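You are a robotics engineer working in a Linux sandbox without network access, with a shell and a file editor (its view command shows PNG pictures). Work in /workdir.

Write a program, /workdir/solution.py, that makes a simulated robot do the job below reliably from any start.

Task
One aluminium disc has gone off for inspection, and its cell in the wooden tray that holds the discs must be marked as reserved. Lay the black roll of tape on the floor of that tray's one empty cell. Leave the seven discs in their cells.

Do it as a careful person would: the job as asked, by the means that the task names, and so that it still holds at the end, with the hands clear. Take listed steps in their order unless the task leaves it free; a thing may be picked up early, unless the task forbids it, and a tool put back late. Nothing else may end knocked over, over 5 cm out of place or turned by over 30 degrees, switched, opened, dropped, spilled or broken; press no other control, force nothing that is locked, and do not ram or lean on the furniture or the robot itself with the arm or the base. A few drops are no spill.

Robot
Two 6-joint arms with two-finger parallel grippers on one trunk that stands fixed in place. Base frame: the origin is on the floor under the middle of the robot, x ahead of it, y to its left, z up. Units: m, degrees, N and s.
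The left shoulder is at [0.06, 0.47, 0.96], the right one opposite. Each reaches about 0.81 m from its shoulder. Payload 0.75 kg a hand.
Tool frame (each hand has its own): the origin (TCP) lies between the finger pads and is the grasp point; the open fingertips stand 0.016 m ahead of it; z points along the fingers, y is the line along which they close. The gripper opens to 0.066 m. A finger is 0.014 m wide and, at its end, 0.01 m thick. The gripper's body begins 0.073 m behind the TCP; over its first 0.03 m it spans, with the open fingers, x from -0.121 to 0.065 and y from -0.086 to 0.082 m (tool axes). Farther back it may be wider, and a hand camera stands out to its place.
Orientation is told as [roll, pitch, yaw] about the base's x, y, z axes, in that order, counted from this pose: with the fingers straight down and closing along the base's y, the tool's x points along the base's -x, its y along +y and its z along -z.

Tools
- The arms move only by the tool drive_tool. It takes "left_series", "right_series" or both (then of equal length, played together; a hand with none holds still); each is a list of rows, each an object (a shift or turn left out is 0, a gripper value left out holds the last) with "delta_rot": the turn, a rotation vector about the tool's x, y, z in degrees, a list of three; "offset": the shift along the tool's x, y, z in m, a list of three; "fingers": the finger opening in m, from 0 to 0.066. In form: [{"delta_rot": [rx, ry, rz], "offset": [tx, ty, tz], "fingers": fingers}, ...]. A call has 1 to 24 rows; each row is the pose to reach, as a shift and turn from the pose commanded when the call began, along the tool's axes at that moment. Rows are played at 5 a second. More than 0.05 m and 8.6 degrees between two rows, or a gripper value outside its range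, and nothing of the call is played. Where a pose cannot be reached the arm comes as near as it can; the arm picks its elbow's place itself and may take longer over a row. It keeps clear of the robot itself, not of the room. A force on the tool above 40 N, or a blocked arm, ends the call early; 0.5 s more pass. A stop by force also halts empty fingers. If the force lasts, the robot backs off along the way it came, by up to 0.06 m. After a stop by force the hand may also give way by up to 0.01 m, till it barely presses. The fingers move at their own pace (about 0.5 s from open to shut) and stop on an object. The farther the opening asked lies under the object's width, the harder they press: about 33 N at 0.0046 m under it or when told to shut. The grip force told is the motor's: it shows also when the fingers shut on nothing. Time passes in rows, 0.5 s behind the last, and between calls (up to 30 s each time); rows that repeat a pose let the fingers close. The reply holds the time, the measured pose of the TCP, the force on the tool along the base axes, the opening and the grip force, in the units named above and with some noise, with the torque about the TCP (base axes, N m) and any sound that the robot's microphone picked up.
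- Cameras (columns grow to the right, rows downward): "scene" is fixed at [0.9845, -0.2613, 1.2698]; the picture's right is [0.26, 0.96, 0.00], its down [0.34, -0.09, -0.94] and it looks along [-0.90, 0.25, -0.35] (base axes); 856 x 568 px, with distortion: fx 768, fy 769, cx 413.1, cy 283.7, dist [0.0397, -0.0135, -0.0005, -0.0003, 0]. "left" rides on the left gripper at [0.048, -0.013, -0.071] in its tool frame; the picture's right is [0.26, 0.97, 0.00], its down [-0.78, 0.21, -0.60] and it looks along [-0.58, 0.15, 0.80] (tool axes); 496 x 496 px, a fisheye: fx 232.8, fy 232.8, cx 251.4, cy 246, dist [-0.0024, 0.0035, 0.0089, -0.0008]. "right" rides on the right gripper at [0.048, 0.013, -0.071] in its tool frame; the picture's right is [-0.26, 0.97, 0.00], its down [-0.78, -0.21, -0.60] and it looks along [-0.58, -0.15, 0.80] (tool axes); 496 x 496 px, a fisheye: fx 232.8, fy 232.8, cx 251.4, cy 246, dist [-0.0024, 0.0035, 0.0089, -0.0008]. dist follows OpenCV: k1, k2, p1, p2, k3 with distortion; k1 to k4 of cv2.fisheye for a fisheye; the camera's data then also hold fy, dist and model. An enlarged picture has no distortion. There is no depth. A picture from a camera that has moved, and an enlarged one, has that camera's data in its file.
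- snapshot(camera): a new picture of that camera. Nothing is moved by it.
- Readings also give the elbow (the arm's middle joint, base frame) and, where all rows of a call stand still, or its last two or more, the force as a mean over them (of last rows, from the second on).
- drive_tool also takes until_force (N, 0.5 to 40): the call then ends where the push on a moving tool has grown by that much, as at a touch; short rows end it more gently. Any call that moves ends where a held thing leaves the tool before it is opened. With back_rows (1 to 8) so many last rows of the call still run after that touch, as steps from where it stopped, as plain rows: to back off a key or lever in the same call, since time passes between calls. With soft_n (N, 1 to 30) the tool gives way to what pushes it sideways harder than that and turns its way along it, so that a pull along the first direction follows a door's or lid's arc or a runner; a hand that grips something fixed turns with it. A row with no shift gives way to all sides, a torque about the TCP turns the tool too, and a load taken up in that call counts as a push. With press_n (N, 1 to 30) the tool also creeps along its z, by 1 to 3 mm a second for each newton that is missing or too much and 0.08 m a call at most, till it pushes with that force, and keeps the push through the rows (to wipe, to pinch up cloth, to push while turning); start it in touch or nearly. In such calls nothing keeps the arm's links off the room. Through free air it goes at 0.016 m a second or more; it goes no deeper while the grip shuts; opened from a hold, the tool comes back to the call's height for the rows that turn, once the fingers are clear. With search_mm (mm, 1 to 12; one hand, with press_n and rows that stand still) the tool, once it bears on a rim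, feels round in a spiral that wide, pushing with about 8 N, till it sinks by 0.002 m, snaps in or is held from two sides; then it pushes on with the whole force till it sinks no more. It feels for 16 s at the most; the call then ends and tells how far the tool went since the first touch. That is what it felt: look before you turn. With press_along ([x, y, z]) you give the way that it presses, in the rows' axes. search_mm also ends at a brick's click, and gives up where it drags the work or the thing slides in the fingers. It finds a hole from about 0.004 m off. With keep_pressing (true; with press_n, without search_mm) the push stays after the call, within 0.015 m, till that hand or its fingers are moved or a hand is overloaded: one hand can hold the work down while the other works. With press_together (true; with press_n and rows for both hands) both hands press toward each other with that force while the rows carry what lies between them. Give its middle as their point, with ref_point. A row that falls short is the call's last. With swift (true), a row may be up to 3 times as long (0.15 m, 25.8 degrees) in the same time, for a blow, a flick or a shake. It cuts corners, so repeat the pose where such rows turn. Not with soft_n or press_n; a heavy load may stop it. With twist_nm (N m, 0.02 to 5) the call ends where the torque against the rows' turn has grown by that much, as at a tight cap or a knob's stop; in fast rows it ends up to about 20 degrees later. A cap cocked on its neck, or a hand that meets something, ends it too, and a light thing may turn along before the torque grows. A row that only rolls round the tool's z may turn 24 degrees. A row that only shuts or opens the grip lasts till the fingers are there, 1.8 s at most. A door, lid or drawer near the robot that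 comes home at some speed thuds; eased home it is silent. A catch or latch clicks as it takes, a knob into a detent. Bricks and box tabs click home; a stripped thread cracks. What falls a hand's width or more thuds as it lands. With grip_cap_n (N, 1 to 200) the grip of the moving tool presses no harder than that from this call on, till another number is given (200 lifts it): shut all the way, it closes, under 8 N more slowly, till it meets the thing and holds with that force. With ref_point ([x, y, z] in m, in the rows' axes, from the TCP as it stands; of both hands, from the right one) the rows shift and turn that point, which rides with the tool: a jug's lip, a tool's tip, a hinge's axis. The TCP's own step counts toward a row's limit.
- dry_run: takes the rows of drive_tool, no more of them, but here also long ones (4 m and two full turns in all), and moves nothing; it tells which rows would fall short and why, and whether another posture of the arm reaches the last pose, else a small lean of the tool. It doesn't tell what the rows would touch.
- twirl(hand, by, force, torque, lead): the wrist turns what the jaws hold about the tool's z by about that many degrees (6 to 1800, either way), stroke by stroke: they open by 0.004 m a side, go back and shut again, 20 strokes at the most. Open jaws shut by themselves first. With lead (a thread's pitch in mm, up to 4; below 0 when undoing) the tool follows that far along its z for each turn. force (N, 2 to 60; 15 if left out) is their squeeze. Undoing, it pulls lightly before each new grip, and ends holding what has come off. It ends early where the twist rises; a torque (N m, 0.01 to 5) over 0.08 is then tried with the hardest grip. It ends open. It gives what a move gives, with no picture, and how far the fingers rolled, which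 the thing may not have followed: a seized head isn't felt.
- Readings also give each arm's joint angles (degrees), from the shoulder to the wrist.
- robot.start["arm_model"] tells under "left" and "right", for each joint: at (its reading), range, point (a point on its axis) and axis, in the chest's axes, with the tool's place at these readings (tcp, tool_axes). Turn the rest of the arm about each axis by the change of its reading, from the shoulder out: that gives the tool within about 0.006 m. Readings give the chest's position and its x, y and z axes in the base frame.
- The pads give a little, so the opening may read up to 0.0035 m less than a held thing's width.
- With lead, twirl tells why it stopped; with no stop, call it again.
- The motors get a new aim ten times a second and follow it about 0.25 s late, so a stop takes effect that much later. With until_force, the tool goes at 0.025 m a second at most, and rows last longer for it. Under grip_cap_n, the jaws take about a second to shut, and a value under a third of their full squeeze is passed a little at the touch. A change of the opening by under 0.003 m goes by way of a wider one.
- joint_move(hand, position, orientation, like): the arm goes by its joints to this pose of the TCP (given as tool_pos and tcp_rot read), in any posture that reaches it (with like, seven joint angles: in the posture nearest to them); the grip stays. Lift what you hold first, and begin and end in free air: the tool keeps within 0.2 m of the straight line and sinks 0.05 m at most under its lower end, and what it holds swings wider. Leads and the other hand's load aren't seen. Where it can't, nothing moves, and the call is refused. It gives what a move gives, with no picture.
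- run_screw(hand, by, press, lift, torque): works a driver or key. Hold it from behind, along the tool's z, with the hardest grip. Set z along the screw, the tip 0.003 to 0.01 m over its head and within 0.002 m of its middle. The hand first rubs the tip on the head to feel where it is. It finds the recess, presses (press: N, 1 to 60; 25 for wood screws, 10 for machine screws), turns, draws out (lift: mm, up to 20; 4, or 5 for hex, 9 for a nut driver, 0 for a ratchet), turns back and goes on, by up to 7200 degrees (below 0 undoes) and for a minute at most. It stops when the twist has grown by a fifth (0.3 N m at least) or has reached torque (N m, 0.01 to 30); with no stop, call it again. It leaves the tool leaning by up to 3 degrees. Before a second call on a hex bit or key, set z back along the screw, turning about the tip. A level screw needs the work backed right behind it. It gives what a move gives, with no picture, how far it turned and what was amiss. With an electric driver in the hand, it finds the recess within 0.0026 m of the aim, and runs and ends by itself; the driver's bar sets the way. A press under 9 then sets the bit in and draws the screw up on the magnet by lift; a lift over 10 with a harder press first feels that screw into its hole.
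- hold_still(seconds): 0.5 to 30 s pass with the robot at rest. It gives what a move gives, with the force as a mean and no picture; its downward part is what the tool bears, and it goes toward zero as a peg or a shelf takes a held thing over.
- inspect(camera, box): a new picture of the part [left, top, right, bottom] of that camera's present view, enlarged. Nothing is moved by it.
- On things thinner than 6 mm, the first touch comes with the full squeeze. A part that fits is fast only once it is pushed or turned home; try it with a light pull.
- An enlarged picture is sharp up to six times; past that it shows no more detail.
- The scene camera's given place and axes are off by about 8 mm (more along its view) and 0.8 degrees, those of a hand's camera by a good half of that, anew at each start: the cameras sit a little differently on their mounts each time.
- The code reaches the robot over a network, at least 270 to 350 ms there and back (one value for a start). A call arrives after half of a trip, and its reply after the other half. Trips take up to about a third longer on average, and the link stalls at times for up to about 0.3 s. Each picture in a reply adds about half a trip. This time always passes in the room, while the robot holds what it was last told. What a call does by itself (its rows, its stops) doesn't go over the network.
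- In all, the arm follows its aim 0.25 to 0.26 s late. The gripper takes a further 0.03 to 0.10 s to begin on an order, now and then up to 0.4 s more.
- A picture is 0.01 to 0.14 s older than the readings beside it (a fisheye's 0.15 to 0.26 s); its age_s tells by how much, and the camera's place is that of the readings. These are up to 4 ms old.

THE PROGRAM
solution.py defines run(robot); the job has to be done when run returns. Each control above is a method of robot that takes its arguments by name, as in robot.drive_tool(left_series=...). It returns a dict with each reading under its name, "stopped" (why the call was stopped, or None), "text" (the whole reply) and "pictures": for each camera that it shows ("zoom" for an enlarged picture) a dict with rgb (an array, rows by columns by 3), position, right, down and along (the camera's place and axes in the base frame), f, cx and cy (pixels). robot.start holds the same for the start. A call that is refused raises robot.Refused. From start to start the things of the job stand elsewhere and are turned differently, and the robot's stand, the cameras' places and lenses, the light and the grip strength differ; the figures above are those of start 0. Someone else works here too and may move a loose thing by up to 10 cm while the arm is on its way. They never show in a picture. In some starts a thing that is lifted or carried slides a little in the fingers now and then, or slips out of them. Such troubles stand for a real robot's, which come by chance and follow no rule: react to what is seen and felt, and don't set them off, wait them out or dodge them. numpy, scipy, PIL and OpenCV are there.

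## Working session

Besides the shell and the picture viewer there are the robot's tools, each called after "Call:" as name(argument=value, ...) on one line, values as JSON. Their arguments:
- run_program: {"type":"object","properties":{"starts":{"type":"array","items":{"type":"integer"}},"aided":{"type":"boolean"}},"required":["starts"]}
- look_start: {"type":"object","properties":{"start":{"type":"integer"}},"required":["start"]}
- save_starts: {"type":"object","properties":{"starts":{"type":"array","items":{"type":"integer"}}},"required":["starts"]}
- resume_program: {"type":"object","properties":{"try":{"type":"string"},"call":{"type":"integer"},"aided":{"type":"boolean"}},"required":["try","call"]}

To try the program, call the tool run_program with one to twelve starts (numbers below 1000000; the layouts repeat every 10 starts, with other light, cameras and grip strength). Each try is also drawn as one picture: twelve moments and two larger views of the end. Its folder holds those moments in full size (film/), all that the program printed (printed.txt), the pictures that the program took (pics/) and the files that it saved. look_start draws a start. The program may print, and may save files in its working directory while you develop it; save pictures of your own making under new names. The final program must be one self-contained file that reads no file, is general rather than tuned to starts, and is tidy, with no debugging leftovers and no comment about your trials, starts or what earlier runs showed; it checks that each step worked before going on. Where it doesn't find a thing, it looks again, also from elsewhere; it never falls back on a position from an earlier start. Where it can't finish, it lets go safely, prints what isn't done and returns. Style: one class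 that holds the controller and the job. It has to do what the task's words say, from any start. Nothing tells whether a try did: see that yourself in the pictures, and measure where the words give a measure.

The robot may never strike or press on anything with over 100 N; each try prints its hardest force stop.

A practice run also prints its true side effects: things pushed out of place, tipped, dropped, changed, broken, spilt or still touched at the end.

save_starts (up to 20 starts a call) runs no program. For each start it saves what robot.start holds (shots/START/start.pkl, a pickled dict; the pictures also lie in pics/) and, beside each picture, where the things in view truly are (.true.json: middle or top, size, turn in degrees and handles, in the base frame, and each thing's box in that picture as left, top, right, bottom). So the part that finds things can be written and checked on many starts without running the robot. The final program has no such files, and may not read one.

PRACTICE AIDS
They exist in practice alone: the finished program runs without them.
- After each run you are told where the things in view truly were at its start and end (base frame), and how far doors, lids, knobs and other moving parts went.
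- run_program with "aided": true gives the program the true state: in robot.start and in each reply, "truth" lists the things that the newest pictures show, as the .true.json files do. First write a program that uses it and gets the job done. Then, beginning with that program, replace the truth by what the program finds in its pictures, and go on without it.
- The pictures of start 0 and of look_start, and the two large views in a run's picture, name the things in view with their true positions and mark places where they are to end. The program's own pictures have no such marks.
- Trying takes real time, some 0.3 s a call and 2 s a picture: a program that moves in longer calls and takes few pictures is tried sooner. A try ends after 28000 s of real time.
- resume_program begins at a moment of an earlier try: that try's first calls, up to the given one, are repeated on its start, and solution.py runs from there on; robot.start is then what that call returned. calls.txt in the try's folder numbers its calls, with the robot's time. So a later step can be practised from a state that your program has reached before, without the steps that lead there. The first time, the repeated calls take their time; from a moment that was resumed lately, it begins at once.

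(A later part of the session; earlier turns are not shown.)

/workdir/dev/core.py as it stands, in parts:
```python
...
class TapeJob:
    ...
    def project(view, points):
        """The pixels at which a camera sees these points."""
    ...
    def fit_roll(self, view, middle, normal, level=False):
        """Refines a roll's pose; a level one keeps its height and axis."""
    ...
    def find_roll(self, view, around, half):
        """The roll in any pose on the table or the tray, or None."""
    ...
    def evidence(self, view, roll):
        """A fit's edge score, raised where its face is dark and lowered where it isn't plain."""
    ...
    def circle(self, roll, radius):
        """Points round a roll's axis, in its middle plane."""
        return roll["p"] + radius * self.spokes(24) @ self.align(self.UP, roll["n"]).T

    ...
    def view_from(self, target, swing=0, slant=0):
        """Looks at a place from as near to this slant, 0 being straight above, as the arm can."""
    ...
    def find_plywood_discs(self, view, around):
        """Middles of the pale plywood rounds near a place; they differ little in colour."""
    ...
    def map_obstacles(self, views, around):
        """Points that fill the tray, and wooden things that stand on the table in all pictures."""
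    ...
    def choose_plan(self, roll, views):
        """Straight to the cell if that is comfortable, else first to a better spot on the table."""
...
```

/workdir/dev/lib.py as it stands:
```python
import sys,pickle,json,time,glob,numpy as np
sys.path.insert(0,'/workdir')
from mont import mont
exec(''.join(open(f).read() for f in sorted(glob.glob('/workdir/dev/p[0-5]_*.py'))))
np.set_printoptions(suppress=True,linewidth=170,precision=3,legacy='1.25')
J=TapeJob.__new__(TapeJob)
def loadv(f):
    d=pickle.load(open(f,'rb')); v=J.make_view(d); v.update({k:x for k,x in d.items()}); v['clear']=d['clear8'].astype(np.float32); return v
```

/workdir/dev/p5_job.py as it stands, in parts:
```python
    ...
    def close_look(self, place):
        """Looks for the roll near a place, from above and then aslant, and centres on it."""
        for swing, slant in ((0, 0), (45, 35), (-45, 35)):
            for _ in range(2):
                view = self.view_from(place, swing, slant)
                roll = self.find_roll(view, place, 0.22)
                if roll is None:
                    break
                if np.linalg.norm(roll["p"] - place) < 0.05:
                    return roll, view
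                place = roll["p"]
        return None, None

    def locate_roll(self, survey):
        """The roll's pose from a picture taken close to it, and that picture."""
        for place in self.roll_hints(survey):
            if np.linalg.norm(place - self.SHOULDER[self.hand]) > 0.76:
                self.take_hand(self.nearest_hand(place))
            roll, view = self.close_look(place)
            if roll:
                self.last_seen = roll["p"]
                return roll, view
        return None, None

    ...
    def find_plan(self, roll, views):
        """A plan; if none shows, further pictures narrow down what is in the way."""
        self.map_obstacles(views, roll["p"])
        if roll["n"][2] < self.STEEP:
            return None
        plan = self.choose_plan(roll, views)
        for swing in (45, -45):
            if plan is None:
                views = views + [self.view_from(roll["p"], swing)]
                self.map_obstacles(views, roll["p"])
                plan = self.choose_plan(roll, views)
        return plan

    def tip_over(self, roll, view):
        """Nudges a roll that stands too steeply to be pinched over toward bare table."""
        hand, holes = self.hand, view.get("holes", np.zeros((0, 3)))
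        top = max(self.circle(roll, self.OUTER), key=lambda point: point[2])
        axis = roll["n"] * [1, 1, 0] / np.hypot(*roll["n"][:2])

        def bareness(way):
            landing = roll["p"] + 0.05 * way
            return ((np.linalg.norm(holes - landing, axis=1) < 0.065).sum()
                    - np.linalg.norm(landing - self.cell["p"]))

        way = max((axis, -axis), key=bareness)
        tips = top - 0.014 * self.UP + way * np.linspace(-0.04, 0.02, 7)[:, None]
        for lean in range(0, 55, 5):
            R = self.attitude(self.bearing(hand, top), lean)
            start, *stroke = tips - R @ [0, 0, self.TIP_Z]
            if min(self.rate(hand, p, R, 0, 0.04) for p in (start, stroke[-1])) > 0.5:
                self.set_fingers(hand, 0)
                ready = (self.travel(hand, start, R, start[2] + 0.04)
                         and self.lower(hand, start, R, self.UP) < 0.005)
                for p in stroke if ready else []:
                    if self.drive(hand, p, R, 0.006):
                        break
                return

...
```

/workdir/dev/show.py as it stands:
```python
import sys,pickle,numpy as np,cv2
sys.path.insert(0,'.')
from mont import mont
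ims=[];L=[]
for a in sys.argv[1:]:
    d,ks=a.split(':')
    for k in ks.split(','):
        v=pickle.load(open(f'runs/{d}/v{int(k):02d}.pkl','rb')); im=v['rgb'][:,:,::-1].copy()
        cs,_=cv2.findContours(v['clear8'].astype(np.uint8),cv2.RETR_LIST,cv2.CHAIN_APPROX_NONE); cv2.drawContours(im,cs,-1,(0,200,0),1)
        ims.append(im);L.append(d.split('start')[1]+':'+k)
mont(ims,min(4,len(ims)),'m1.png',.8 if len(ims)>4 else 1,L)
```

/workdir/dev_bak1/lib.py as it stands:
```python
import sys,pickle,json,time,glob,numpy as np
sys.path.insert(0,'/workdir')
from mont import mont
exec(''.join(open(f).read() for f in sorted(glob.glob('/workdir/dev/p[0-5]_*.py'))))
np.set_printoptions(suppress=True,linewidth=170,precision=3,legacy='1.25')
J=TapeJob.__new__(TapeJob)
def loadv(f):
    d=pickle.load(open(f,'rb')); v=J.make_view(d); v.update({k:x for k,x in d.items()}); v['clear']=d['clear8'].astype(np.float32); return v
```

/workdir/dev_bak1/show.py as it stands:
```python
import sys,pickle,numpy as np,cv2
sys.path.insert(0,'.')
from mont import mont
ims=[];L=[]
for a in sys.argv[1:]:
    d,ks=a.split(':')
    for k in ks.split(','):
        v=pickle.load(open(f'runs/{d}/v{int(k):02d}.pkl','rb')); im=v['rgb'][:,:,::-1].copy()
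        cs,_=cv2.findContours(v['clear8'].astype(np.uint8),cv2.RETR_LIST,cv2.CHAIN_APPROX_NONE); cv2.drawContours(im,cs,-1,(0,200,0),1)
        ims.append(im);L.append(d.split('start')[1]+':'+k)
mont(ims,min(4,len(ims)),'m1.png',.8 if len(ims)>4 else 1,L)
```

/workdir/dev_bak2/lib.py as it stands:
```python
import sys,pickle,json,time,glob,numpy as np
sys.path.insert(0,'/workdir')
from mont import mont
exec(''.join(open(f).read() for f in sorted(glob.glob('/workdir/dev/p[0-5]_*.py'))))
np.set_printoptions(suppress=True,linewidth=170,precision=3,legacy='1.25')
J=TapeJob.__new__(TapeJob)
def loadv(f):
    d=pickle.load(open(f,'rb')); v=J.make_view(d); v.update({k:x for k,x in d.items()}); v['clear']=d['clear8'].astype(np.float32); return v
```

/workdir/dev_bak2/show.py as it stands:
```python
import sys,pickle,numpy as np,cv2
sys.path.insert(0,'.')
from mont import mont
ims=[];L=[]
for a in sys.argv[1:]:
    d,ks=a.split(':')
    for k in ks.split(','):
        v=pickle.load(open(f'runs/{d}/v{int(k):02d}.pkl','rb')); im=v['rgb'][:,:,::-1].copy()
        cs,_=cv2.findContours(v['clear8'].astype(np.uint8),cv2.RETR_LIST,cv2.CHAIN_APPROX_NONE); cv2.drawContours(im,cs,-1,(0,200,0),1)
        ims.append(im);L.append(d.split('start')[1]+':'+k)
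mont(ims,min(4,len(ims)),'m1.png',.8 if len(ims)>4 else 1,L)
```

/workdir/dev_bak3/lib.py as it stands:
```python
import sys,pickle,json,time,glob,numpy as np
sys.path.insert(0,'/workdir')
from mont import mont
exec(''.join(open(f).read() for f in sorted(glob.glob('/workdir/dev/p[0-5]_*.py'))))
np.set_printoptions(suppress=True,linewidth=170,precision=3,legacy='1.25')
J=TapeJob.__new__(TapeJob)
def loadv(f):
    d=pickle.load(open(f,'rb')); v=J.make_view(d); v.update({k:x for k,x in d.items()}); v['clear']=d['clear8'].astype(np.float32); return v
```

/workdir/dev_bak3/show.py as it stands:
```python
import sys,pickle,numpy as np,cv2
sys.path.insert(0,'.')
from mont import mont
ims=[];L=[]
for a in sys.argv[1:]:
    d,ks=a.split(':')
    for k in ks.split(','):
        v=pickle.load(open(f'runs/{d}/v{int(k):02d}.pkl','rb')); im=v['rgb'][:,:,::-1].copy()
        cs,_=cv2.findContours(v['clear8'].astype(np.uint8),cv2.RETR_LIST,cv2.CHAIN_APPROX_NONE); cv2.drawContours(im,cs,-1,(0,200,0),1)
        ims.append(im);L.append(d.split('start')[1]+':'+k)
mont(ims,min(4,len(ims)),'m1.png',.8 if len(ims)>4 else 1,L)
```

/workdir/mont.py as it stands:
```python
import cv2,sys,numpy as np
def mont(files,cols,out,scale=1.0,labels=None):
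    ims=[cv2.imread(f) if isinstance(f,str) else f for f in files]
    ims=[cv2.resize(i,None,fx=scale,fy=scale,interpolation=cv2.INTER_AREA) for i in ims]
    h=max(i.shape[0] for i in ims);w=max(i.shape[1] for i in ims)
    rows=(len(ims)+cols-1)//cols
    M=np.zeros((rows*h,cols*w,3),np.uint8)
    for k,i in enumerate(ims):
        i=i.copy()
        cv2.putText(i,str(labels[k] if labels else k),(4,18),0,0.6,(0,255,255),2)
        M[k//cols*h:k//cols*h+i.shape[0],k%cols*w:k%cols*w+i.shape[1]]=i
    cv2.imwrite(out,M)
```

```bash
cd /workdir; for s in 278 279; do echo == $s; awk '/^TIP/{f=1} f' runs/035_start$s/log.txt | grep -v "^FIND cell" | cut -c1-175 | awk '/^PLAN/{exit} {print}' | grep -v "drive.*w 0.06" | head -90; done
```

```text
== 278
TIP
LOOK v10 #77 right True tool [ 0.484 -0.133  1.106] E [-1.1  1.3  0.3] dz -1.1 lens [-0.5  3.4  3.6] 0.61 TAPE [0.271, -0.049, 0.936] 90
FIND roll fisheye None
LOOK v11 #80 right True tool [ 0.287 -0.035  1.116] E [-1.3  1.3 -0.2] dz 1.1 lens [-0.5  3.4  3.6] 0.61 TAPE [0.271, -0.049, 0.936] 90
FIND roll fisheye None
LOOK v12 #82 right True tool [ 0.305 -0.096  1.097] E [-1.7 -0.5  0.1] dz 2.7 lens [-0.5  3.4  3.6] 0.61 TAPE [0.271, -0.049, 0.936] 90
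FIND roll fisheye None
LOOK v13 #84 right True tool [ 0.204 -0.081  1.117] E [0.3 1.5 0.1] dz -1.2 lens [-0.5  3.4  3.6] 0.61 TAPE [0.271, -0.049, 0.936] 90
FIND roll fisheye (array([ 0.265, -0.042,  0.937]), 'err', array([-6.4,  6.8,  1.1]), 'sc', 0.59, False, array([ 0.696, -0.718,  0.012]))
INCELL False [213.  139.7   9.1]
TIP
LOOK v14 #88 right True tool [ 0.482 -0.131  1.109] E [-1.1  1.3  0.3] dz -1.2 lens [-0.5  3.4  3.6] 0.61 TAPE [0.271, -0.049, 0.936] 90
FIND roll fisheye None
LOOK v15 #91 right True tool [ 0.287 -0.034  1.111] E [-1.3  1.3 -0.2] dz 1.3 lens [-0.5  3.4  3.6] 0.61 TAPE [0.271, -0.049, 0.936] 90
FIND roll fisheye None
LOOK v16 #93 right True tool [ 0.3   -0.096  1.101] E [-1.7 -0.4  0.1] dz 2.6 lens [-0.5  3.4  3.6] 0.61 TAPE [0.271, -0.049, 0.936] 90
FIND roll fisheye (array([ 0.268, -0.044,  0.931]), 'err', array([-3.1,  4.8, -4.7]), 'sc', 0.58, False, array([ 0.704, -0.71 ,  0.015]))
INCELL False [208.6 139.4   3.3]
TIP
  drive #95 r 183.3 by [-16.  18.   0.] err [-1.2 -1.7  0.5] 0.5 F [12.9, 13.1, 5.6] w 0.0001 mg 116 
  drive #96 r 185.0 by [-15.  19.   0.] err [-1.4 -1.9  0.8] 0.6 F [-1.6, -4.0, -7.2] w 0.0001 mg 111 
  drive #97 r 186.7 by [-14.  20.   0.] err [-1.4 -1.  11.1] 1.5 F [-2.9, -8.3, -2.7] w 0.0001 mg 94 
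  drive #98 r 188.3 by [-13.  21.   0.] err [ 1.2  1.9 -0.6] 0.2 F [-5.6, -17.2, -10.7] w 0.0001 mg 65 
  drive #99 r 190.9 by [  0.   0. -36.] err [-0.5  2.  -8.6] 1.2 F [4.8, 13.4, 6.0] w 0.0001 mg 87 
  drive #100 r 193.1 by [ -1.  -4. -25.] err [-0.1  1.4 -5.4] 0.7 F [6.8, 19.4, 5.8] w 0.0001 mg 103 
  drive #101 r 195.0 by [  0.   0. -17.] err [ 0.  -0.6  1.6] 0.3 F [6.2, 16.8, 4.6] w 0.0001 mg 113 
  drive #102 r 196.6 by [  0.   0. -13.] err [-0.2 -0.2  3.9] 0.3 F [4.4, 13.3, 4.8] w 0.0001 mg 119 
  drive #103 r 198.2 by [  0.   0. -11.] err [-0.1 -0.4  2.6] 0.3 F [4.1, 11.8, 3.9] w 0.0001 mg 124 
  drive #104 r 199.7 by [ 0.  0. -9.] err [0.  0.2 3.4] 0.4 F [2.1, 8.9, 5.6] w 0.0001 mg 128 
  drive #105 r 201.1 by [ 0.  0. -8.] err [-0.2  0.1  2.5] 0.2 F [2.8, 6.3, 5.5] w 0.0001 mg 131 
  drive #106 r 202.6 by [ 0.  0. -6.] err [ 0.4 -0.6  1.6] 0.3 F [1.8, 5.2, 5.7] w 0.0001 mg 135 
  drive #107 r 204.0 by [ 0.  0. -5.] err [-0.1  0.3  2.2] 0.2 F [1.7, 3.9, 6.6] w 0.0001 mg 137 
  drive #108 r 205.5 by [ 0.  0. -5.] err [0.4 0.  1.2] 0.2 F [1.1, 1.2, 6.4] w 0.0001 mg 139 
  drive #109 r 207.0 by [ 0.  0. -5.] err [-0.2  0.5  0.5] 0.0 F [0.8, 0.8, 7.8] w 0.0001 mg 141 
  drive #110 r 208.5 by [ 0.  0. -5.] err [ 0.  -0.4  0. ] 0.1 F [0.8, 2.6, 7.4] w 0.0001 mg 143 
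  drive #111 r 209.7 by [ 0.  0. -4.] err [-0.7 -1.1 -0.6] 0.1 F [0.5, 1.9, 6.4] w 0.0001 mg 146 
LOWER left -0.6
  drive #112 r 211.2 by [ 8. -6.  1.] err [-0.5  0.9 -4.7] 0.3 F [2.7, 6.9, 5.0] w 0.0001 mg 148 
  drive #113 r 212.7 by [ 8. -8.  5.] err [ 0.   1.4 -8.5] 1.0 F [3.3, 12.5, 0.7] w 0.0001 mg 150 
  drive #114 r 214.4 by [ 7. -8.  8.] err [-0.  -0.7 -4.3] 0.9 F [6.7, 17.6, -0.1] w 0.0001 mg 154 
  drive #115 r 215.8 by [ 7. -6.  4.] err [-0.1 -1.1  0.3] 0.4 F [6.2, 16.6, 1.5] w 0.0001 mg 158 
  drive #116 r 217.2 by [ 7. -6. -0.] err [ 1.5 -0.3 -0.6] 0.4 F [6.8, 17.1, 0.9] w 0.0001 mg 161 
  drive #117 r 218.7 by [ 6. -7.  1.] err [ 0.1  0.7 -0.4] 0.5 F [7.9, 16.9, 1.4] w 0.0001 mg 164 
  drive #119 r 221.6 by [ 0.  0. 30.] err [-0.3 -2.6 -4.7] 0.8 F [1.1, 3.2, -8.9] w 0.0309 mg 152 
  drive #120 r 222.9 by [0. 3. 5.] err [ 1.1 -0.8  0.3] 0.1 F [1.8, 1.8, -8.9] w 0.0309 mg 150 
LOOK v17 #124 right True tool [ 0.479 -0.137  1.119] E [-1.1  1.5  0.2] dz -0.8 lens [-0.5  3.4  3.6] 0.61 TAPE [0.303, -0.087, 0.909] 0
FIND roll fisheye None
LOOK v18 #127 right True tool [ 0.292 -0.033  1.115] E [-1.3  1.3 -0.2] dz 1.1 lens [-0.5  3.4  3.6] 0.61 TAPE [0.303, -0.087, 0.909] 0
FIND roll fisheye (array([ 0.299, -0.083,  0.909]), 'err', array([-4. ,  4.5,  0.5]), 'sc', 0.65, True, array([0., 0., 1.]))
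LOOK v19 #130 right True tool [ 0.317 -0.079  1.11 ] E [-1.3  1.4 -0.1] dz 0.8 lens [-0.5  3.4  3.6] 0.61 TAPE [0.303, -0.087, 0.909] 0
FIND roll fisheye (array([ 0.299, -0.083,  0.909]), 'err', array([-3.7,  3.7,  0.5]), 'sc', 0.63, True, array([0., 0., 1.]))
INCELL False [159.6 144.5 -18.5]
== 279
TIP
LOOK v21 #116 left True tool [0.488 0.265 1.115] E [-1.   0.2  1.3] dz -0.8 lens [ 1.3 -2.1 -1.4] 0.72 TAPE [0.331, 0.29, 0.935] 90
LOOK v22 #118 left True tool [0.5   0.265 1.108] E [-1.5  0.8  1.4] dz -1.1 lens [ 1.3 -2.1 -1.4] 0.72 TAPE [0.331, 0.29, 0.935] 90
LOOK v23 #120 left True tool [0.498 0.255 1.095] E [-0.8  0.6  1.3] dz -0.4 lens [ 1.3 -2.1 -1.4] 0.72 TAPE [0.331, 0.29, 0.935] 90
FIND roll fisheye None
LOOK v24 #123 left True tool [0.378 0.275 1.114] E [-1.2  0.3  1.1] dz -0.3 lens [ 1.3 -2.1 -1.4] 0.72 TAPE [0.331, 0.29, 0.935] 90
FIND roll fisheye None
LOOK v25 #125 left True tool [0.258 0.29  1.115] E [-1.2 -1.1  1.6] dz 1.1 lens [ 1.3 -2.1 -1.4] 0.72 TAPE [0.331, 0.29, 0.935] 90
FIND roll fisheye None
LOOK v26 #127 left True tool [0.328 0.363 1.109] E [-0.4  0.6  1.3] dz -1.9 lens [ 1.3 -2.1 -1.4] 0.72 TAPE [0.331, 0.29, 0.935] 90
FIND roll fisheye None
FIND roll radial (array([0.354, 0.258, 0.944]), 'err', array([ 23.2, -31.6,   9. ]), 'sc', 0.71, False, array([0.059, 0.997, 0.052]))
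LOOK v27 #130 left True tool [0.402 0.24  1.111] E [-1.2  0.3  1.1] dz -0.2 lens [ 1.3 -2.1 -1.4] 0.72 TAPE [0.331, 0.29, 0.935] 90
FIND roll fisheye None
LOOK v28 #132 left True tool [0.298 0.258 1.106] E [-1.2 -0.9  1.6] dz 1.1 lens [ 1.3 -2.1 -1.4] 0.72 TAPE [0.331, 0.29, 0.935] 90
FIND roll fisheye (array([0.331, 0.291, 0.931]), 'err', array([-0.3,  1. , -3.8]), 'sc', 0.59, False, array([0.011, 1.   , 0.001]))
INCELL False [150.4 -42.2   3.2]
TIP
LOOK v29 #136 left True tool [0.488 0.264 1.113] E [-0.9  0.1  1.2] dz -0.9 lens [ 1.3 -2.1 -1.4] 0.72 TAPE [0.331, 0.29, 0.935] 90
LOOK v30 #138 left True tool [0.5   0.265 1.111] E [-1.5 -0.3  1.3] dz -0.0 lens [ 1.3 -2.1 -1.4] 0.72 TAPE [0.331, 0.29, 0.935] 90
FIND roll fisheye None
LOOK v31 #141 left True tool [0.384 0.273 1.1  ] E [-1.1  0.3  1.1] dz -0.2 lens [ 1.3 -2.1 -1.4] 0.72 TAPE [0.331, 0.29, 0.935] 90
FIND roll fisheye None
LOOK v32 #143 left True tool [0.257 0.291 1.116] E [-1.2 -1.   1.6] dz 1.4 lens [ 1.3 -2.1 -1.4] 0.72 TAPE [0.331, 0.29, 0.935] 90
FIND roll fisheye None
LOOK v33 #145 left True tool [0.329 0.363 1.108] E [-0.4  0.6  1.4] dz -1.9 lens [ 1.3 -2.1 -1.4] 0.72 TAPE [0.331, 0.29, 0.935] 90
FIND roll fisheye None
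FIND roll radial (array([0.351, 0.262, 0.942]), 'err', array([ 19.8, -28.4,   6.8]), 'sc', 0.72, False, array([0.054, 0.998, 0.039]))
LOOK v34 #148 left True tool [0.399 0.244 1.112] E [-1.2  0.3  1.1] dz -0.4 lens [ 1.3 -2.1 -1.4] 0.72 TAPE [0.331, 0.29, 0.935] 90
FIND roll fisheye None
LOOK v35 #150 left True tool [0.292 0.26  1.107] E [-1.2 -1.   1.6] dz 0.9 lens [ 1.3 -2.1 -1.4] 0.72 TAPE [0.331, 0.29, 0.935] 90
FIND roll fisheye None
LOOK v36 #152 left True tool [0.352 0.327 1.113] E [-0.7  1.   1.4] dz 0.1 lens [ 1.3 -2.1 -1.4] 0.72 TAPE [0.331, 0.29, 0.935] 90
FIND roll fisheye (array([0.333, 0.289, 0.935]), 'err', array([ 1.6, -0.5,  0.5]), 'sc', 0.71, False, array([ 0.001, -1.   ,  0.008]))
INCELL False [148.8 -39.4   7.5]
TIP
  drive #154 l 313.6 by [ -4. -15.   0.] err [ 0.4  1.  -3.5] 0.7 F [-4.8, 2.9, -6.5] w 0.0004 mg 176 
  drive #155 l 315.3 by [ -4. -16.   0.] err [0.1 0.4 3.1] 0.9 F [-10.3, 3.9, -8.9] w 0.0004 mg 165 
  drive #156 l 317.0 by [ -4. -16.   0.] err [-0.4  0.1 -0.1] 0.2 F [-8.7, 5.9, -9.5] w 0.0004 mg 149 
  drive #157 l 318.8 by [ -4. -16.   0.] err [-0.1 -0.5 -0.3] 0.4 F [-8.9, 7.3, -8.9] w 0.0004 mg 129 
  drive #158 l 320.4 by [ -4. -15.   0.] err [0.4 0.  0.8] 0.3 F [-9.3, 8.2, -9.2] w 0.0004 mg 109 
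  drive #159 l 322.9 by [  0.   0. -35.] err [ 1.4 -2.2 -0.5] 0.5 F [4.7, -4.5, 5.9] w 0.0004 mg 130 
  drive #160 l 325.2 by [ -2.   2. -26.] err [ 0.2 -0.9 -4.1] 0.6 F [9.2, -7.1, 5.7] w 0.0004 mg 149 
  drive #161 l 327.1 by [  0.   0. -18.] err [-0.2  0.1  2.3] 0.3 F [6.6, -6.1, 4.8] w 0.0004 mg 161 
  drive #162 l 328.8 by [  0.   0. -14.] err [-0.4  0.6  1.6] 0.3 F [4.1, -4.0, 5.9] w 0.0004 mg 170 
  drive #163 l 330.6 by [  0.   0. -11.] err [ 0.2 -0.2  2.6] 0.4 F [2.8, -2.1, 6.1] w 0.0004 mg 176 
  drive #164 l 332.2 by [ 0.  0. -9.] err [0.  0.1 2.4] 0.3 F [0.7, -0.6, 6.5] w 0.0004 mg 180 
  drive #165 l 333.7 by [ 0.  0. -7.] err [-0.2 -0.2  0.1] 0.1 F [0.5, -0.1, 7.0] w 0.0004 mg 185 
  drive #166 l 335.3 by [ 0.  0. -6.] err [0.  0.2 0.1] 0.0 F [0.2, -0.4, 6.5] w 0.0004 mg 188 
  drive #167 l 336.8 by [ 0.  0. -5.] err [ 0.3 -0.2 -0.4] 0.1 F [0.6, -1.2, 6.4] w 0.0004 mg 190 
  drive #168 l 338.3 by [ 0.  0. -5.] err [0. 0. 0.] 0.0 F [-0.2, -0.8, 6.3] w 0.0004 mg 193 
  drive #169 l 339.8 by [ 0.  0. -5.] err [ 0.  -0.1 -0.3] 0.0 F [0.2, -0.2, 6.7] w 0.0004 mg 196 
  drive #170 l 341.1 by [ 0.  0. -3.] err [ 0.   0.  -0.3] 0.1 F [1.1, -0.8, 6.4] w 0.0004 mg 198 
LOWER left -2.2
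  drive #171 l 342.6 by [ 0. 11.  2.] err [ 1.3 -0.6 -7. ] 0.9 F [8.1, -6.2, 0.7] w 0.0004 mg 201 
  drive #172 l 344.3 by [-1. 11.  7.] err [-0.9  0.  -3.7] 0.9 F [10.8, -9.1, 1.8] w 0.0004 mg 206 
  drive #173 l 345.9 by [ 1. 10.  4.] err [-0.3 -0.6  0.3] 0.3 F [12.0, -9.5, 0.9] w 0.0004 mg 210 
  drive #174 l 347.4 by [ 0. 11. -0.] err [ 0.4  0.4 -0.1] 0.2 F [11.3, -8.7, 1.6] w 0.0004 mg 216 
  drive #175 l 348.9 by [-0. 10.  0.] err [-0.4  0.4 -0.6] 0.2 F [12.6, -8.7, 2.3] w 0.0004 mg 221 
  drive #176 l 350.4 by [ 0. 10.  1.] err [0.4 0.  0.9] 0.4 F [12.9, -8.5, 1.7] w 0.0004 mg 225 
  drive #178 l 353.4 by [ 0.  0. 30.] err [-1.6  0.9 -3.5] 0.6 F [2.5, -1.8, -6.7] w 0.0309 mg 209 
LOOK v37 #182 left True tool [0.501 0.256 1.117] E [-1.   0.1  1.1] dz -0.7 lens [ 1.3 -2.1 -1.4] 0.72 TAPE [0.333, 0.339, 0.909] 0
FIND roll fisheye None
LOOK v38 #185 left True tool [0.387 0.272 1.101] E [-1.1  0.3  1.1] dz -0.2 lens [ 1.3 -2.1 -1.4] 0.72 TAPE [0.333, 0.339, 0.909] 0
FIND roll fisheye (array([0.331, 0.337, 0.909]), 'err', array([-2.1, -2.5,  0.5]), 'sc', 0.62, True, array([0., 0., 1.]))
LOOK v39 #187 left True tool [0.378 0.327 1.111] E [-0.9  0.2  1.1] dz -0.3 lens [ 1.3 -2.1 -1.4] 0.72 TAPE [0.333, 0.339, 0.909] 0
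FIND roll fisheye (array([0.331, 0.336, 0.915]), 'err', array([-2.1, -2.8,  6. ]), 'sc', 0.59, False, array([0.215, 0.124, 0.969]))
INCELL False [148.7 -89.8 -13. ]
```

```bash
cd /workdir; export OMP_NUM_THREADS=1; cat > dev/t_tmp.py <<'E'
from lib import *
ims=[];L=[]
for f in ('runs/035_start279/v38.pkl','runs/035_start279/v39.pkl','runs/035_start279/v37.pkl','runs/035_start278/v17.pkl'):
    v=loadv(f); J.cell=v['cell']; T=np.array(v['truth']['insulating tape roll']['centre'])
    flat=J.fit_roll(v,np.r_[T[:2],.9095],J.UP,True); free=J.fit_roll(v,flat['p'],J.UP)
    print(f,flat,J.evidence(v,flat),'\n  ',free,J.evidence(v,free))
    im=v['rgb'][:,:,::-1].copy()
    c=J.project(v,T[None])[0].astype(int)
    big=cv2.resize(im,None,fx=3,fy=3,interpolation=cv2.INTER_CUBIC)
    for r in (J.OUTER,J.INNER):
        for q in J.project(v,J.circle(flat,r)+[0,0,.0095]): cv2.circle(big,tuple(np.round(q*3+1).astype(int)),1,(0,0,255),-1)
    big=cv2.copyMakeBorder(big,240,240,240,240,0)
    ims.append(big[c[1]*3:c[1]*3+480,c[0]*3:c[0]*3+480]);L.append(f[-16:])
mont(ims,4,'m1.png',1,L)
E
python3 dev/t_tmp.py; awk '/v39/{f=1} f' runs/035_start279/log.txt | grep -v "^  drive" | cut -c1-190 | head -20
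```

```text
runs/035_start279/v38.pkl {'p': array([0.331, 0.337, 0.909]), 'n': array([0., 0., 1.]), 'score': 0.6193303, 'level': True} 0.7747003 
   {'p': array([0.33 , 0.336, 0.913]), 'n': array([0.079, 0.042, 0.996]), 'score': 0.63399273, 'level': False} 0.78949445
runs/035_start279/v39.pkl {'p': array([0.332, 0.337, 0.909]), 'n': array([0., 0., 1.]), 'score': 0.58903337, 'level': True} 0.7621372 
   {'p': array([0.332, 0.337, 0.912]), 'n': array([ 0.115, -0.209,  0.971]), 'score': 0.6211565, 'level': False} 0.79377335
runs/035_start279/v37.pkl {'p': array([0.333, 0.339, 0.909]), 'n': array([0., 0., 1.]), 'score': 0.0, 'level': True} 0 
   {'p': array([0.333, 0.339, 0.909]), 'n': array([0., 0., 1.]), 'score': 0.0, 'level': False} 0
runs/035_start278/v17.pkl {'p': array([ 0.303, -0.087,  0.909]), 'n': array([0., 0., 1.]), 'score': 0.0, 'level': True} 0 
   {'p': array([ 0.303, -0.087,  0.909]), 'n': array([0., 0., 1.]), 'score': 0.0, 'level': False} 0
LOOK v39 #187 left True tool [0.378 0.327 1.111] E [-0.9  0.2  1.1] dz -0.3 lens [ 1.3 -2.1 -1.4] 0.72 TAPE [0.333, 0.339, 0.909] 0
FIND roll fisheye (array([0.331, 0.336, 0.915]), 'err', array([-2.1, -2.8,  6. ]), 'sc', 0.59, False, array([0.215, 0.124, 0.969]))
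INCELL False [148.7 -89.8 -13. ]
PLAN ('left', 'sc', 0.95, 'lean', 5.0, 'side', 1.0, 'swing', 30, array([0.482, 0.25 , 0.928])) cpu 2.1
LOWER left 0.8
LOOK v40 #195 left True tool [0.35  0.323 0.989] E [-0.9 -0.2  1.4] dz -0.2 lens [ 1.3 -2.1 -1.4] 0.72 TAPE [0.333, 0.339, 0.909] 0
TRACK [-1.5 -2.3  2. ] 0.71
LOWER left -1.6
LOOK v41 #204 left True tool [0.335 0.313 0.953] E [-1.  -0.2  1.6] dz -0.0 lens [ 1.3 -2.1 -1.4] 0.72 TAPE [0.333, 0.339, 0.909] 0
TRACK [-1.7 -1.9  0.9] 0.73
LOWER left 0.7
PICK True 0.0175
LOOK v42 #214 left True tool [0.334 0.312 0.992] E [-1.  -0.1  1.6] dz -0.2 lens [ 1.3 -2.1 -1.4] 0.72 TAPE [0.335, 0.34, 0.978] 0
HOLD [-0.1 26.6 13.6] was [ 2.6 24.5 12.7] lean 4.9 side 0.3 sc 0.8 err [-1.1 -1.4 -0.3] tilt 1.4
WAY (1.0, 'swing', 0, 'extra', 0.0, array([0., 0., 0.]))
TRAYMOVED False 4
LOWER left -2.8
LOOK v43 #229 left True tool [0.469 0.225 0.976] E [-0.7  0.7  1.6] dz -0.4 lens [ 1.3 -2.1 -1.4] 0.72 TAPE [0.483, 0.249, 0.963] 1
HOLD [-0.1 26.6 13.8] was [-0.1 26.6 13.6] lean 4.9 side -0.0 sc 0.71 err [-0.2 -0.2 -0.8] tilt 0.5
LOWER left 1.5Traceback (most recent call last):
  File "/workdir/dev/t_tmp.py", line 14, in <module>
    mont(ims,4,'m1.png',1,L)
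    ~~~~^^^^^^^^^^^^^^^^^^^^
  File "/workdir/mont.py", line 4, in mont
    ims=[cv2.resize(i,None,fx=scale,fy=scale,interpolation=cv2.INTER_AREA) for i in ims]
         ~~~~~~~~~~^^^^^^^^^^^^^^^^^^^^^^^^^^^^^^^^^^^^^^^^^^^^^^^^^^^^^^^
cv2.error: OpenCV(4.12.0) /io/opencv/modules/imgproc/src/resize.cpp:4208: error: (-215:Assertion failed) !ssize.empty() in function 'resize'
```

View /workdir/m1.png

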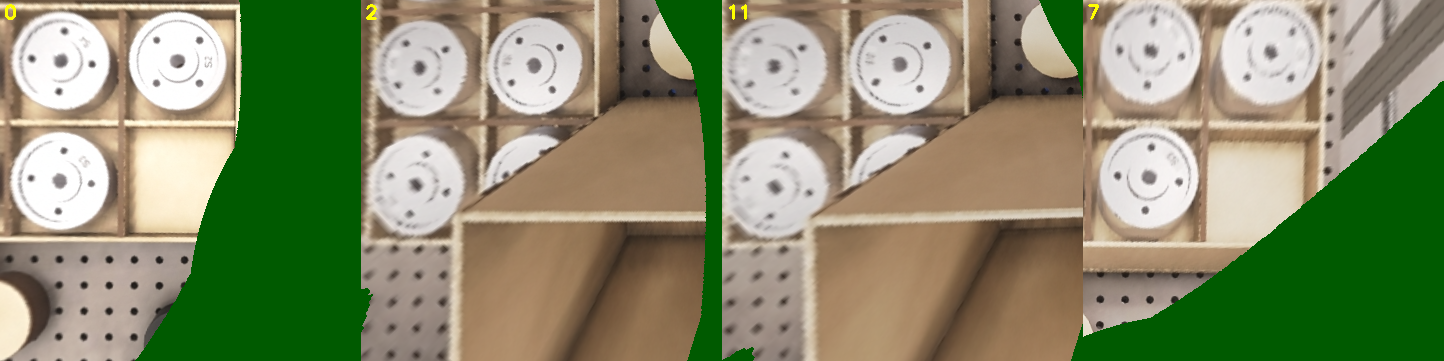

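```bash
cd /workdir; cat > dev/t_level.py <<'E'
import glob,re,sys
import numpy as np
n=0;bad=[];tl=[]
for f in sorted(glob.glob('runs/03[0345]_*/log.txt')+sum([glob.glob(a) for a in sys.argv[1:]],[])):
    look=None
    for l in open(f):
        if l.startswith('LOOK'): look=l
        m=re.match(r"FIND roll fisheye \(array\(\[(.*?)\]\), 'err', array\(\[(.*?)\]\), 'sc', ([\d.]+), (\w+), array\(\[(.*?)\]\)",l)
        if m and look:
            t=look.split()[-1]
            if t=='None': continue
            t=float(t); nz=float(m[5].split(',')[2]); err=np.array(m[2].split(','),float)
            z=float(m[1].split(',')[2])
            if t<=1:
                n+=1
                if m[4]=='False' or np.abs(err).max()>12: bad.append((f[5:17],look.split()[1],t,round(np.degrees(np.arccos(nz))),z,err.tolist(),m[3],m[4]))
            else: tl.append((f[5:17],look.split()[1],t,round(np.degrees(np.arccos(min(nz,1)))),z,err.tolist(),m[3],m[4]))
print(n,len(bad)); [print(b) for b in bad]; print('tilted'); [print(b) for b in tl if b[2]<40 or abs(b[2]-b[3])>12]
E
python3 dev/t_level.py
```

```text
177 6
('030_start206', 'v05', 0.0, 13, 0.901, [5.2, 0.5, -7.9], '0.53', 'False')
('030_start225', 'v02', 0.0, 16, 0.926, [-7.1, 4.1, 17.5], '0.51', 'False')
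('033_start269', 'v08', 0.0, 8, 0.952, [0.1, 1.2, 3.4], '0.55', 'False')
('033_start269', 'v09', 0.0, 16, 0.951, [-0.1, -0.1, 2.2], '0.57', 'False')
('034_start276', 'v04', 0.0, 21, 0.907, [4.5, -0.4, -2.0], '0.72', 'False')
('035_start279', 'v39', 0.0, 14, 0.915, [-2.1, -2.8, 6.0], '0.59', 'False')
tilted
('033_start261', 'v05', 11.0, 11, 0.941, [3.1, 1.1, -3.2], '0.77', 'False')
('033_start261', 'v06', 11.0, 10, 0.94, [3.8, 1.1, -4.2], '0.76', 'False')
('033_start262', 'v05', 13.0, 19, 0.945, [1.5, -0.7, 0.3], '0.61', 'False')
('033_start262', 'v06', 13.0, 15, 0.945, [0.7, -1.1, 0.4], '0.69', 'False')
('033_start263', 'v05', 11.0, 11, 0.941, [0.4, 3.6, -2.5], '0.78', 'False')
('033_start263', 'v06', 11.0, 11, 0.942, [-0.2, 3.8, -1.9], '0.77', 'False')
('033_start266', 'v05', 18.0, 16, 0.948, [1.5, -2.1, 0.3], '0.77', 'False')
('033_start266', 'v06', 18.0, 17, 0.947, [2.0, -0.4, -1.1], '0.8', 'False')
('033_start267', 'v05', 12.0, 11, 0.942, [-2.4, 6.1, -2.6], '0.71', 'False')
('033_start267', 'v06', 12.0, 13, 0.944, [-3.6, 5.8, -1.1], '0.68', 'False')
('033_start268', 'v05', 12.0, 12, 0.945, [-2.6, 4.7, 0.0], '0.71', 'False')
('033_start268', 'v06', 12.0, 13, 0.945, [-2.6, 4.3, -0.1], '0.7', 'False')
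('034_start272', 'v06', 90.0, 37, 0.937, [-6.5, 207.8, 2.4], '0.46', 'False')
('034_start272', 'v12', 180.0, 0, 0.909, [1.4, -1.5, 0.5], '0.74', 'True')
('034_start272', 'v13', 180.0, 0, 0.909, [1.8, -1.1, 0.5], '0.63', 'True')
('034_start272', 'v18', 180.0, 0, 0.938, [1.0, -1.3, 0.5], '0.73', 'True')
('034_start272', 'v19', 180.0, 0, 0.938, [0.8, -1.7, 0.5], '0.73', 'True')
('034_start273', 'v06', 90.0, 43, 0.939, [-13.8, 210.7, 4.5], '0.46', 'False')
('034_start273', 'v09', 90.0, 18, 0.932, [-15.1, 8.0, -3.3], '0.69', 'False')
('034_start276', 'v12', 180.0, 0, 0.909, [1.5, -1.9, 0.5], '0.74', 'True')
('034_start276', 'v13', 180.0, 0, 0.909, [2.1, -2.4, 0.5], '0.73', 'True')
('034_start276', 'v19', 180.0, 0, 0.938, [3.1, -2.5, 0.5], '0.84', 'True')
('034_start276', 'v20', 180.0, 0, 0.938, [3.1, -2.0, 0.5], '0.84', 'True')
('035_start270', 'v09', 180.0, 0, 0.909, [2.0, -0.5, 0.5], '0.76', 'True')
('035_start270', 'v10', 180.0, 0, 0.909, [2.5, -0.2, 0.5], '0.7', 'True')
('035_start270', 'v15', 180.0, 0, 0.938, [1.0, -0.9, 0.5], '0.76', 'True')
('035_start270', 'v16', 180.0, 0, 0.938, [1.1, -0.9, 0.5], '0.76', 'True')
('035_start272', 'v09', 180.0, 0, 0.909, [1.4, -1.1, 0.5], '0.76', 'True')
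('035_start272', 'v10', 180.0, 0, 0.909, [1.3, -0.4, 0.5], '0.73', 'True')
('035_start272', 'v15', 180.0, 0, 0.938, [1.3, -2.0, 0.5], '0.74', 'True')
('035_start272', 'v16', 180.0, 0, 0.938, [1.5, -1.8, 0.5], '0.75', 'True')
('035_start273', 'v09', 180.0, 0, 0.909, [0.2, 3.1, 0.5], '0.77', 'True')
('035_start273', 'v10', 180.0, 0, 0.909, [-1.2, 2.7, 0.5], '0.73', 'True')
('035_start273', 'v15', 180.0, 0, 0.938, [0.4, 2.0, 0.5], '0.74', 'True')
('035_start273', 'v16', 180.0, 0, 0.938, [0.3, 1.6, 0.5], '0.74', 'True')
('035_start275', 'v09', 180.0, 0, 0.909, [5.3, 2.1, 0.5], '0.72', 'True')
('035_start275', 'v10', 180.0, 0, 0.909, [1.9, 1.8, 0.5], '0.79', 'True')
('035_start275', 'v15', 180.0, 0, 0.938, [2.0, 3.7, 0.5], '0.85', 'True')
('035_start275', 'v16', 180.0, 0, 0.938, [1.8, 3.1, 0.5], '0.85', 'True')
```

```bash
cd /workdir; for s in 272 273; do grep -v "^  drive\|^FIND cell" runs/034_start$s/log.txt | awk '/^DROP/{f=1} f' | cut -c1-200 | head -16; echo; done; python3 dev/show.py 034_start272:6,7 034_start273:6,7,8,9 030_start225:2 034_start276:4
```

```text
DROP rim -0.3891531660907727 -30 -90
LOWER left 0.6
LOOK v05 #65 right True tool [ 0.469 -0.159  1.115] E [-0.6 -0.1 -0.4] dz -1.7 lens [-0.9 -2.1  0.7] 0.68 TAPE [0.361, -0.005, 0.935] 90
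FIND roll fisheye (array([ 0.362, -0.004,  0.932]), 'err', array([ 1.2,  1. , -2.7]), 'sc', 0.69, False, array([-0.799,  0.601,  0.006]))
LOOK v06 #68 right True tool [ 0.354 -0.043  1.114] E [-0.3  0.4 -0.4] dz -3.6 lens [-0.9 -2.1  0.6] 0.69 TAPE [0.361, -0.005, 0.935] 90
FIND roll fisheye (array([0.355, 0.203, 0.937]), 'err', array([ -6.5, 207.8,   2.4]), 'sc', 0.46, False, array([ 0.097, -0.589,  0.803]))
LOOK v07 #70 right True tool [0.325 0.098 1.116] E [-0.1  0.1 -0.4] dz -7.0 lens [-0.9 -2.1  0.6] 0.69 TAPE [0.361, -0.005, 0.935] 90
FIND roll fisheye None
LOOK v08 #72 right True tool [0.367 0.016 1.117] E [-0.8 -1.8  0.1] dz -0.6 lens [-0.9 -2.1  0.6] 0.69 TAPE [0.361, -0.005, 0.935] 90
FIND roll fisheye None
LOOK v09 #74 right True tool [0.219 0.077 1.1  ] E [ 0.9  0.8 -1.3] dz -10.2 lens [-0.9 -2.1  0.6] 0.69 TAPE [0.361, -0.005, 0.935] 90
FIND roll fisheye None
LOOK v10 #76 right True tool [ 0.345 -0.042  1.105] E [-0.4  0.4 -0.3] dz -3.2 lens [-0.9 -2.1  0.6] 0.69 TAPE [0.361, -0.005, 0.935] 90
FIND roll fisheye None
LOOK v11 #78 right True tool [ 0.387 -0.085  1.126] E [-0.2 -1.  -0.3] dz 0.7 lens [-0.9 -2.1  0.6] 0.69 TAPE [0.361, -0.005, 0.935] 90
FIND roll fisheye (array([ 0.361, -0.003,  0.931]), 'err', array([ 0. ,  2.1, -4.2]), 'sc', 0.59, False, array([-0.791,  0.611,  0.012]))

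DROP rim -0.5106395306330093 -30 -90
LOWER left 0.9
LOOK v05 #65 right True tool [ 0.484 -0.137  1.11 ] E [1.5 2.4 2.2] dz -4.9 lens [1.3 0.5 3. ] 0.72 TAPE [0.376, -0.006, 0.935] 90
FIND roll fisheye None
LOOK v06 #68 right True tool [ 0.368 -0.043  1.117] E [1.5 2.5 2.2] dz -5.1 lens [1.3 0.5 2.9] 0.73 TAPE [0.376, -0.006, 0.935] 90
FIND roll fisheye (array([0.362, 0.205, 0.939]), 'err', array([-13.8, 210.7,   4.5]), 'sc', 0.46, False, array([-0.208, -0.647,  0.733]))
LOOK v07 #70 right True tool [0.332 0.104 1.113] E [1.1 2.4 1.7] dz -8.3 lens [1.3 0.5 2.9] 0.73 TAPE [0.376, -0.006, 0.935] 90
FIND roll fisheye None
LOOK v08 #72 right True tool [0.372 0.017 1.109] E [-1.2  2.3  2.2] dz -8.3 lens [1.3 0.5 2.9] 0.73 TAPE [0.376, -0.006, 0.935] 90
FIND roll fisheye None
LOOK v09 #74 right True tool [0.229 0.082 1.116] E [ 3.1 -0.4  2. ] dz -2.0 lens [1.3 0.5 2.9] 0.73 TAPE [0.376, -0.006, 0.935] 90
FIND roll fisheye (array([0.361, 0.002, 0.932]), 'err', array([-15.1,   8. ,  -3.3]), 'sc', 0.69, False, array([-0.267, -0.146,  0.953]))
LOOK v10 #76 right True tool [ 0.298 -0.02   1.097] E [ 3.1 -0.2  2.2] dz -2.3 lens [1.3 0.5 2.9] 0.73 TAPE [0.376, -0.006, 0.935] 90
FIND roll fisheye (array([ 0.371, -0.003,  0.935]), 'err', array([-5.1,  2.7,  0.3]), 'sc', 0.72, False, array([ 0.856, -0.517,  0.025]))
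INCELL False [166.6  39.    7.3]
TIP
```

View /workdir/m1.png

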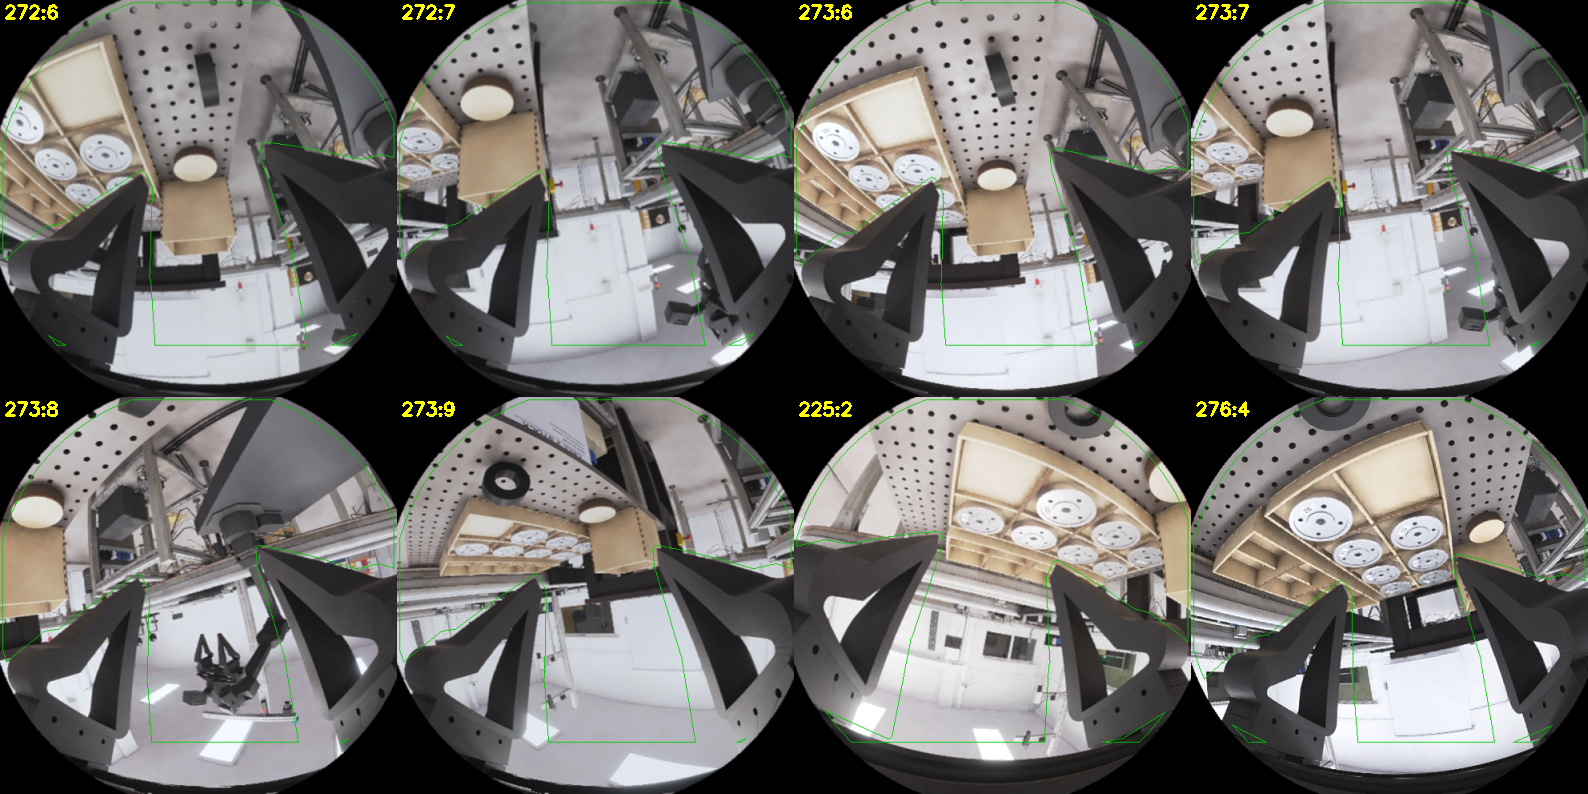

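```bash
cd /workdir; python3 - <<'E'
s=open('dev/p5_job.py').read()
old=s[s.index('        for swing, slant in ((0, 0), (45, 35), (-45, 35)):'):s.index('    def locate_roll(')]
new='''        for swing, slant in ((0, 0), (45, 35), (-45, 35)):
            aim = place
            for _ in range(2):
                view = self.view_from(aim, swing, slant)
                roll = self.find_roll(view, aim, 0.22)
                if roll is None:
                    break
                if np.linalg.norm(roll["p"] - aim) < 0.05:
                    return roll, view
                aim = roll["p"]
        return None, None

'''
s=s.replace(old,new)
old=s[s.index('        self.map_obstacles(views, roll["p"])\n        if roll["n"][2] < self.STEEP'):s.index('    def tip_over(')]
new='''        for swing in (None, 45, -45):
            if swing:
                views = views + [self.view_from(roll["p"], swing)]
            self.map_obstacles(views, roll["p"])
            plan = self.choose_plan(roll, views) if roll["n"][2] > self.STEEP else None
            if plan:
                return plan
        return None

'''
s=s.replace(old,new)
open('dev/p5_job.py','w').write(s)
E
export OMP_NUM_THREADS=1; cat > dev/t_tmp.py <<'E'
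from lib import *
import os
for run,ks,st in (('035_start278',(10,13),278),('035_start278',(14,16),278),('035_start279',(23,28),279),('035_start279',(30,36),279)):
    vs=[loadv(f'runs/{run}/v{k:02d}.pkl') for k in ks]; J.cell=vs[-1]['cell']
    T=np.array(vs[-1]['truth']['insulating tape roll']['centre'])
    J.map_obstacles(vs,T); P=J.obstacles.data
    near=P[np.linalg.norm(P[:,:2]-T[:2],axis=1)<.085]
    print(run,ks,T,len(near),near.min(0) if len(near) else '',near.max(0) if len(near) else '','plywood',J.find_plywood_discs(vs[-1],T))
E
python3 dev/t_tmp.py; python3 dev/show.py 035_start278:13,16 035_start279:28,36
```

```text
035_start278 (10, 13) [ 0.271 -0.049  0.936] 0   plywood []
035_start278 (14, 16) [ 0.271 -0.049  0.936] 0   plywood []
035_start279 (23, 28) [0.331 0.29  0.935] 0   plywood [array([0.324, 0.46 ])]
035_start279 (30, 36) [0.331 0.29  0.935] 0   plywood []
```

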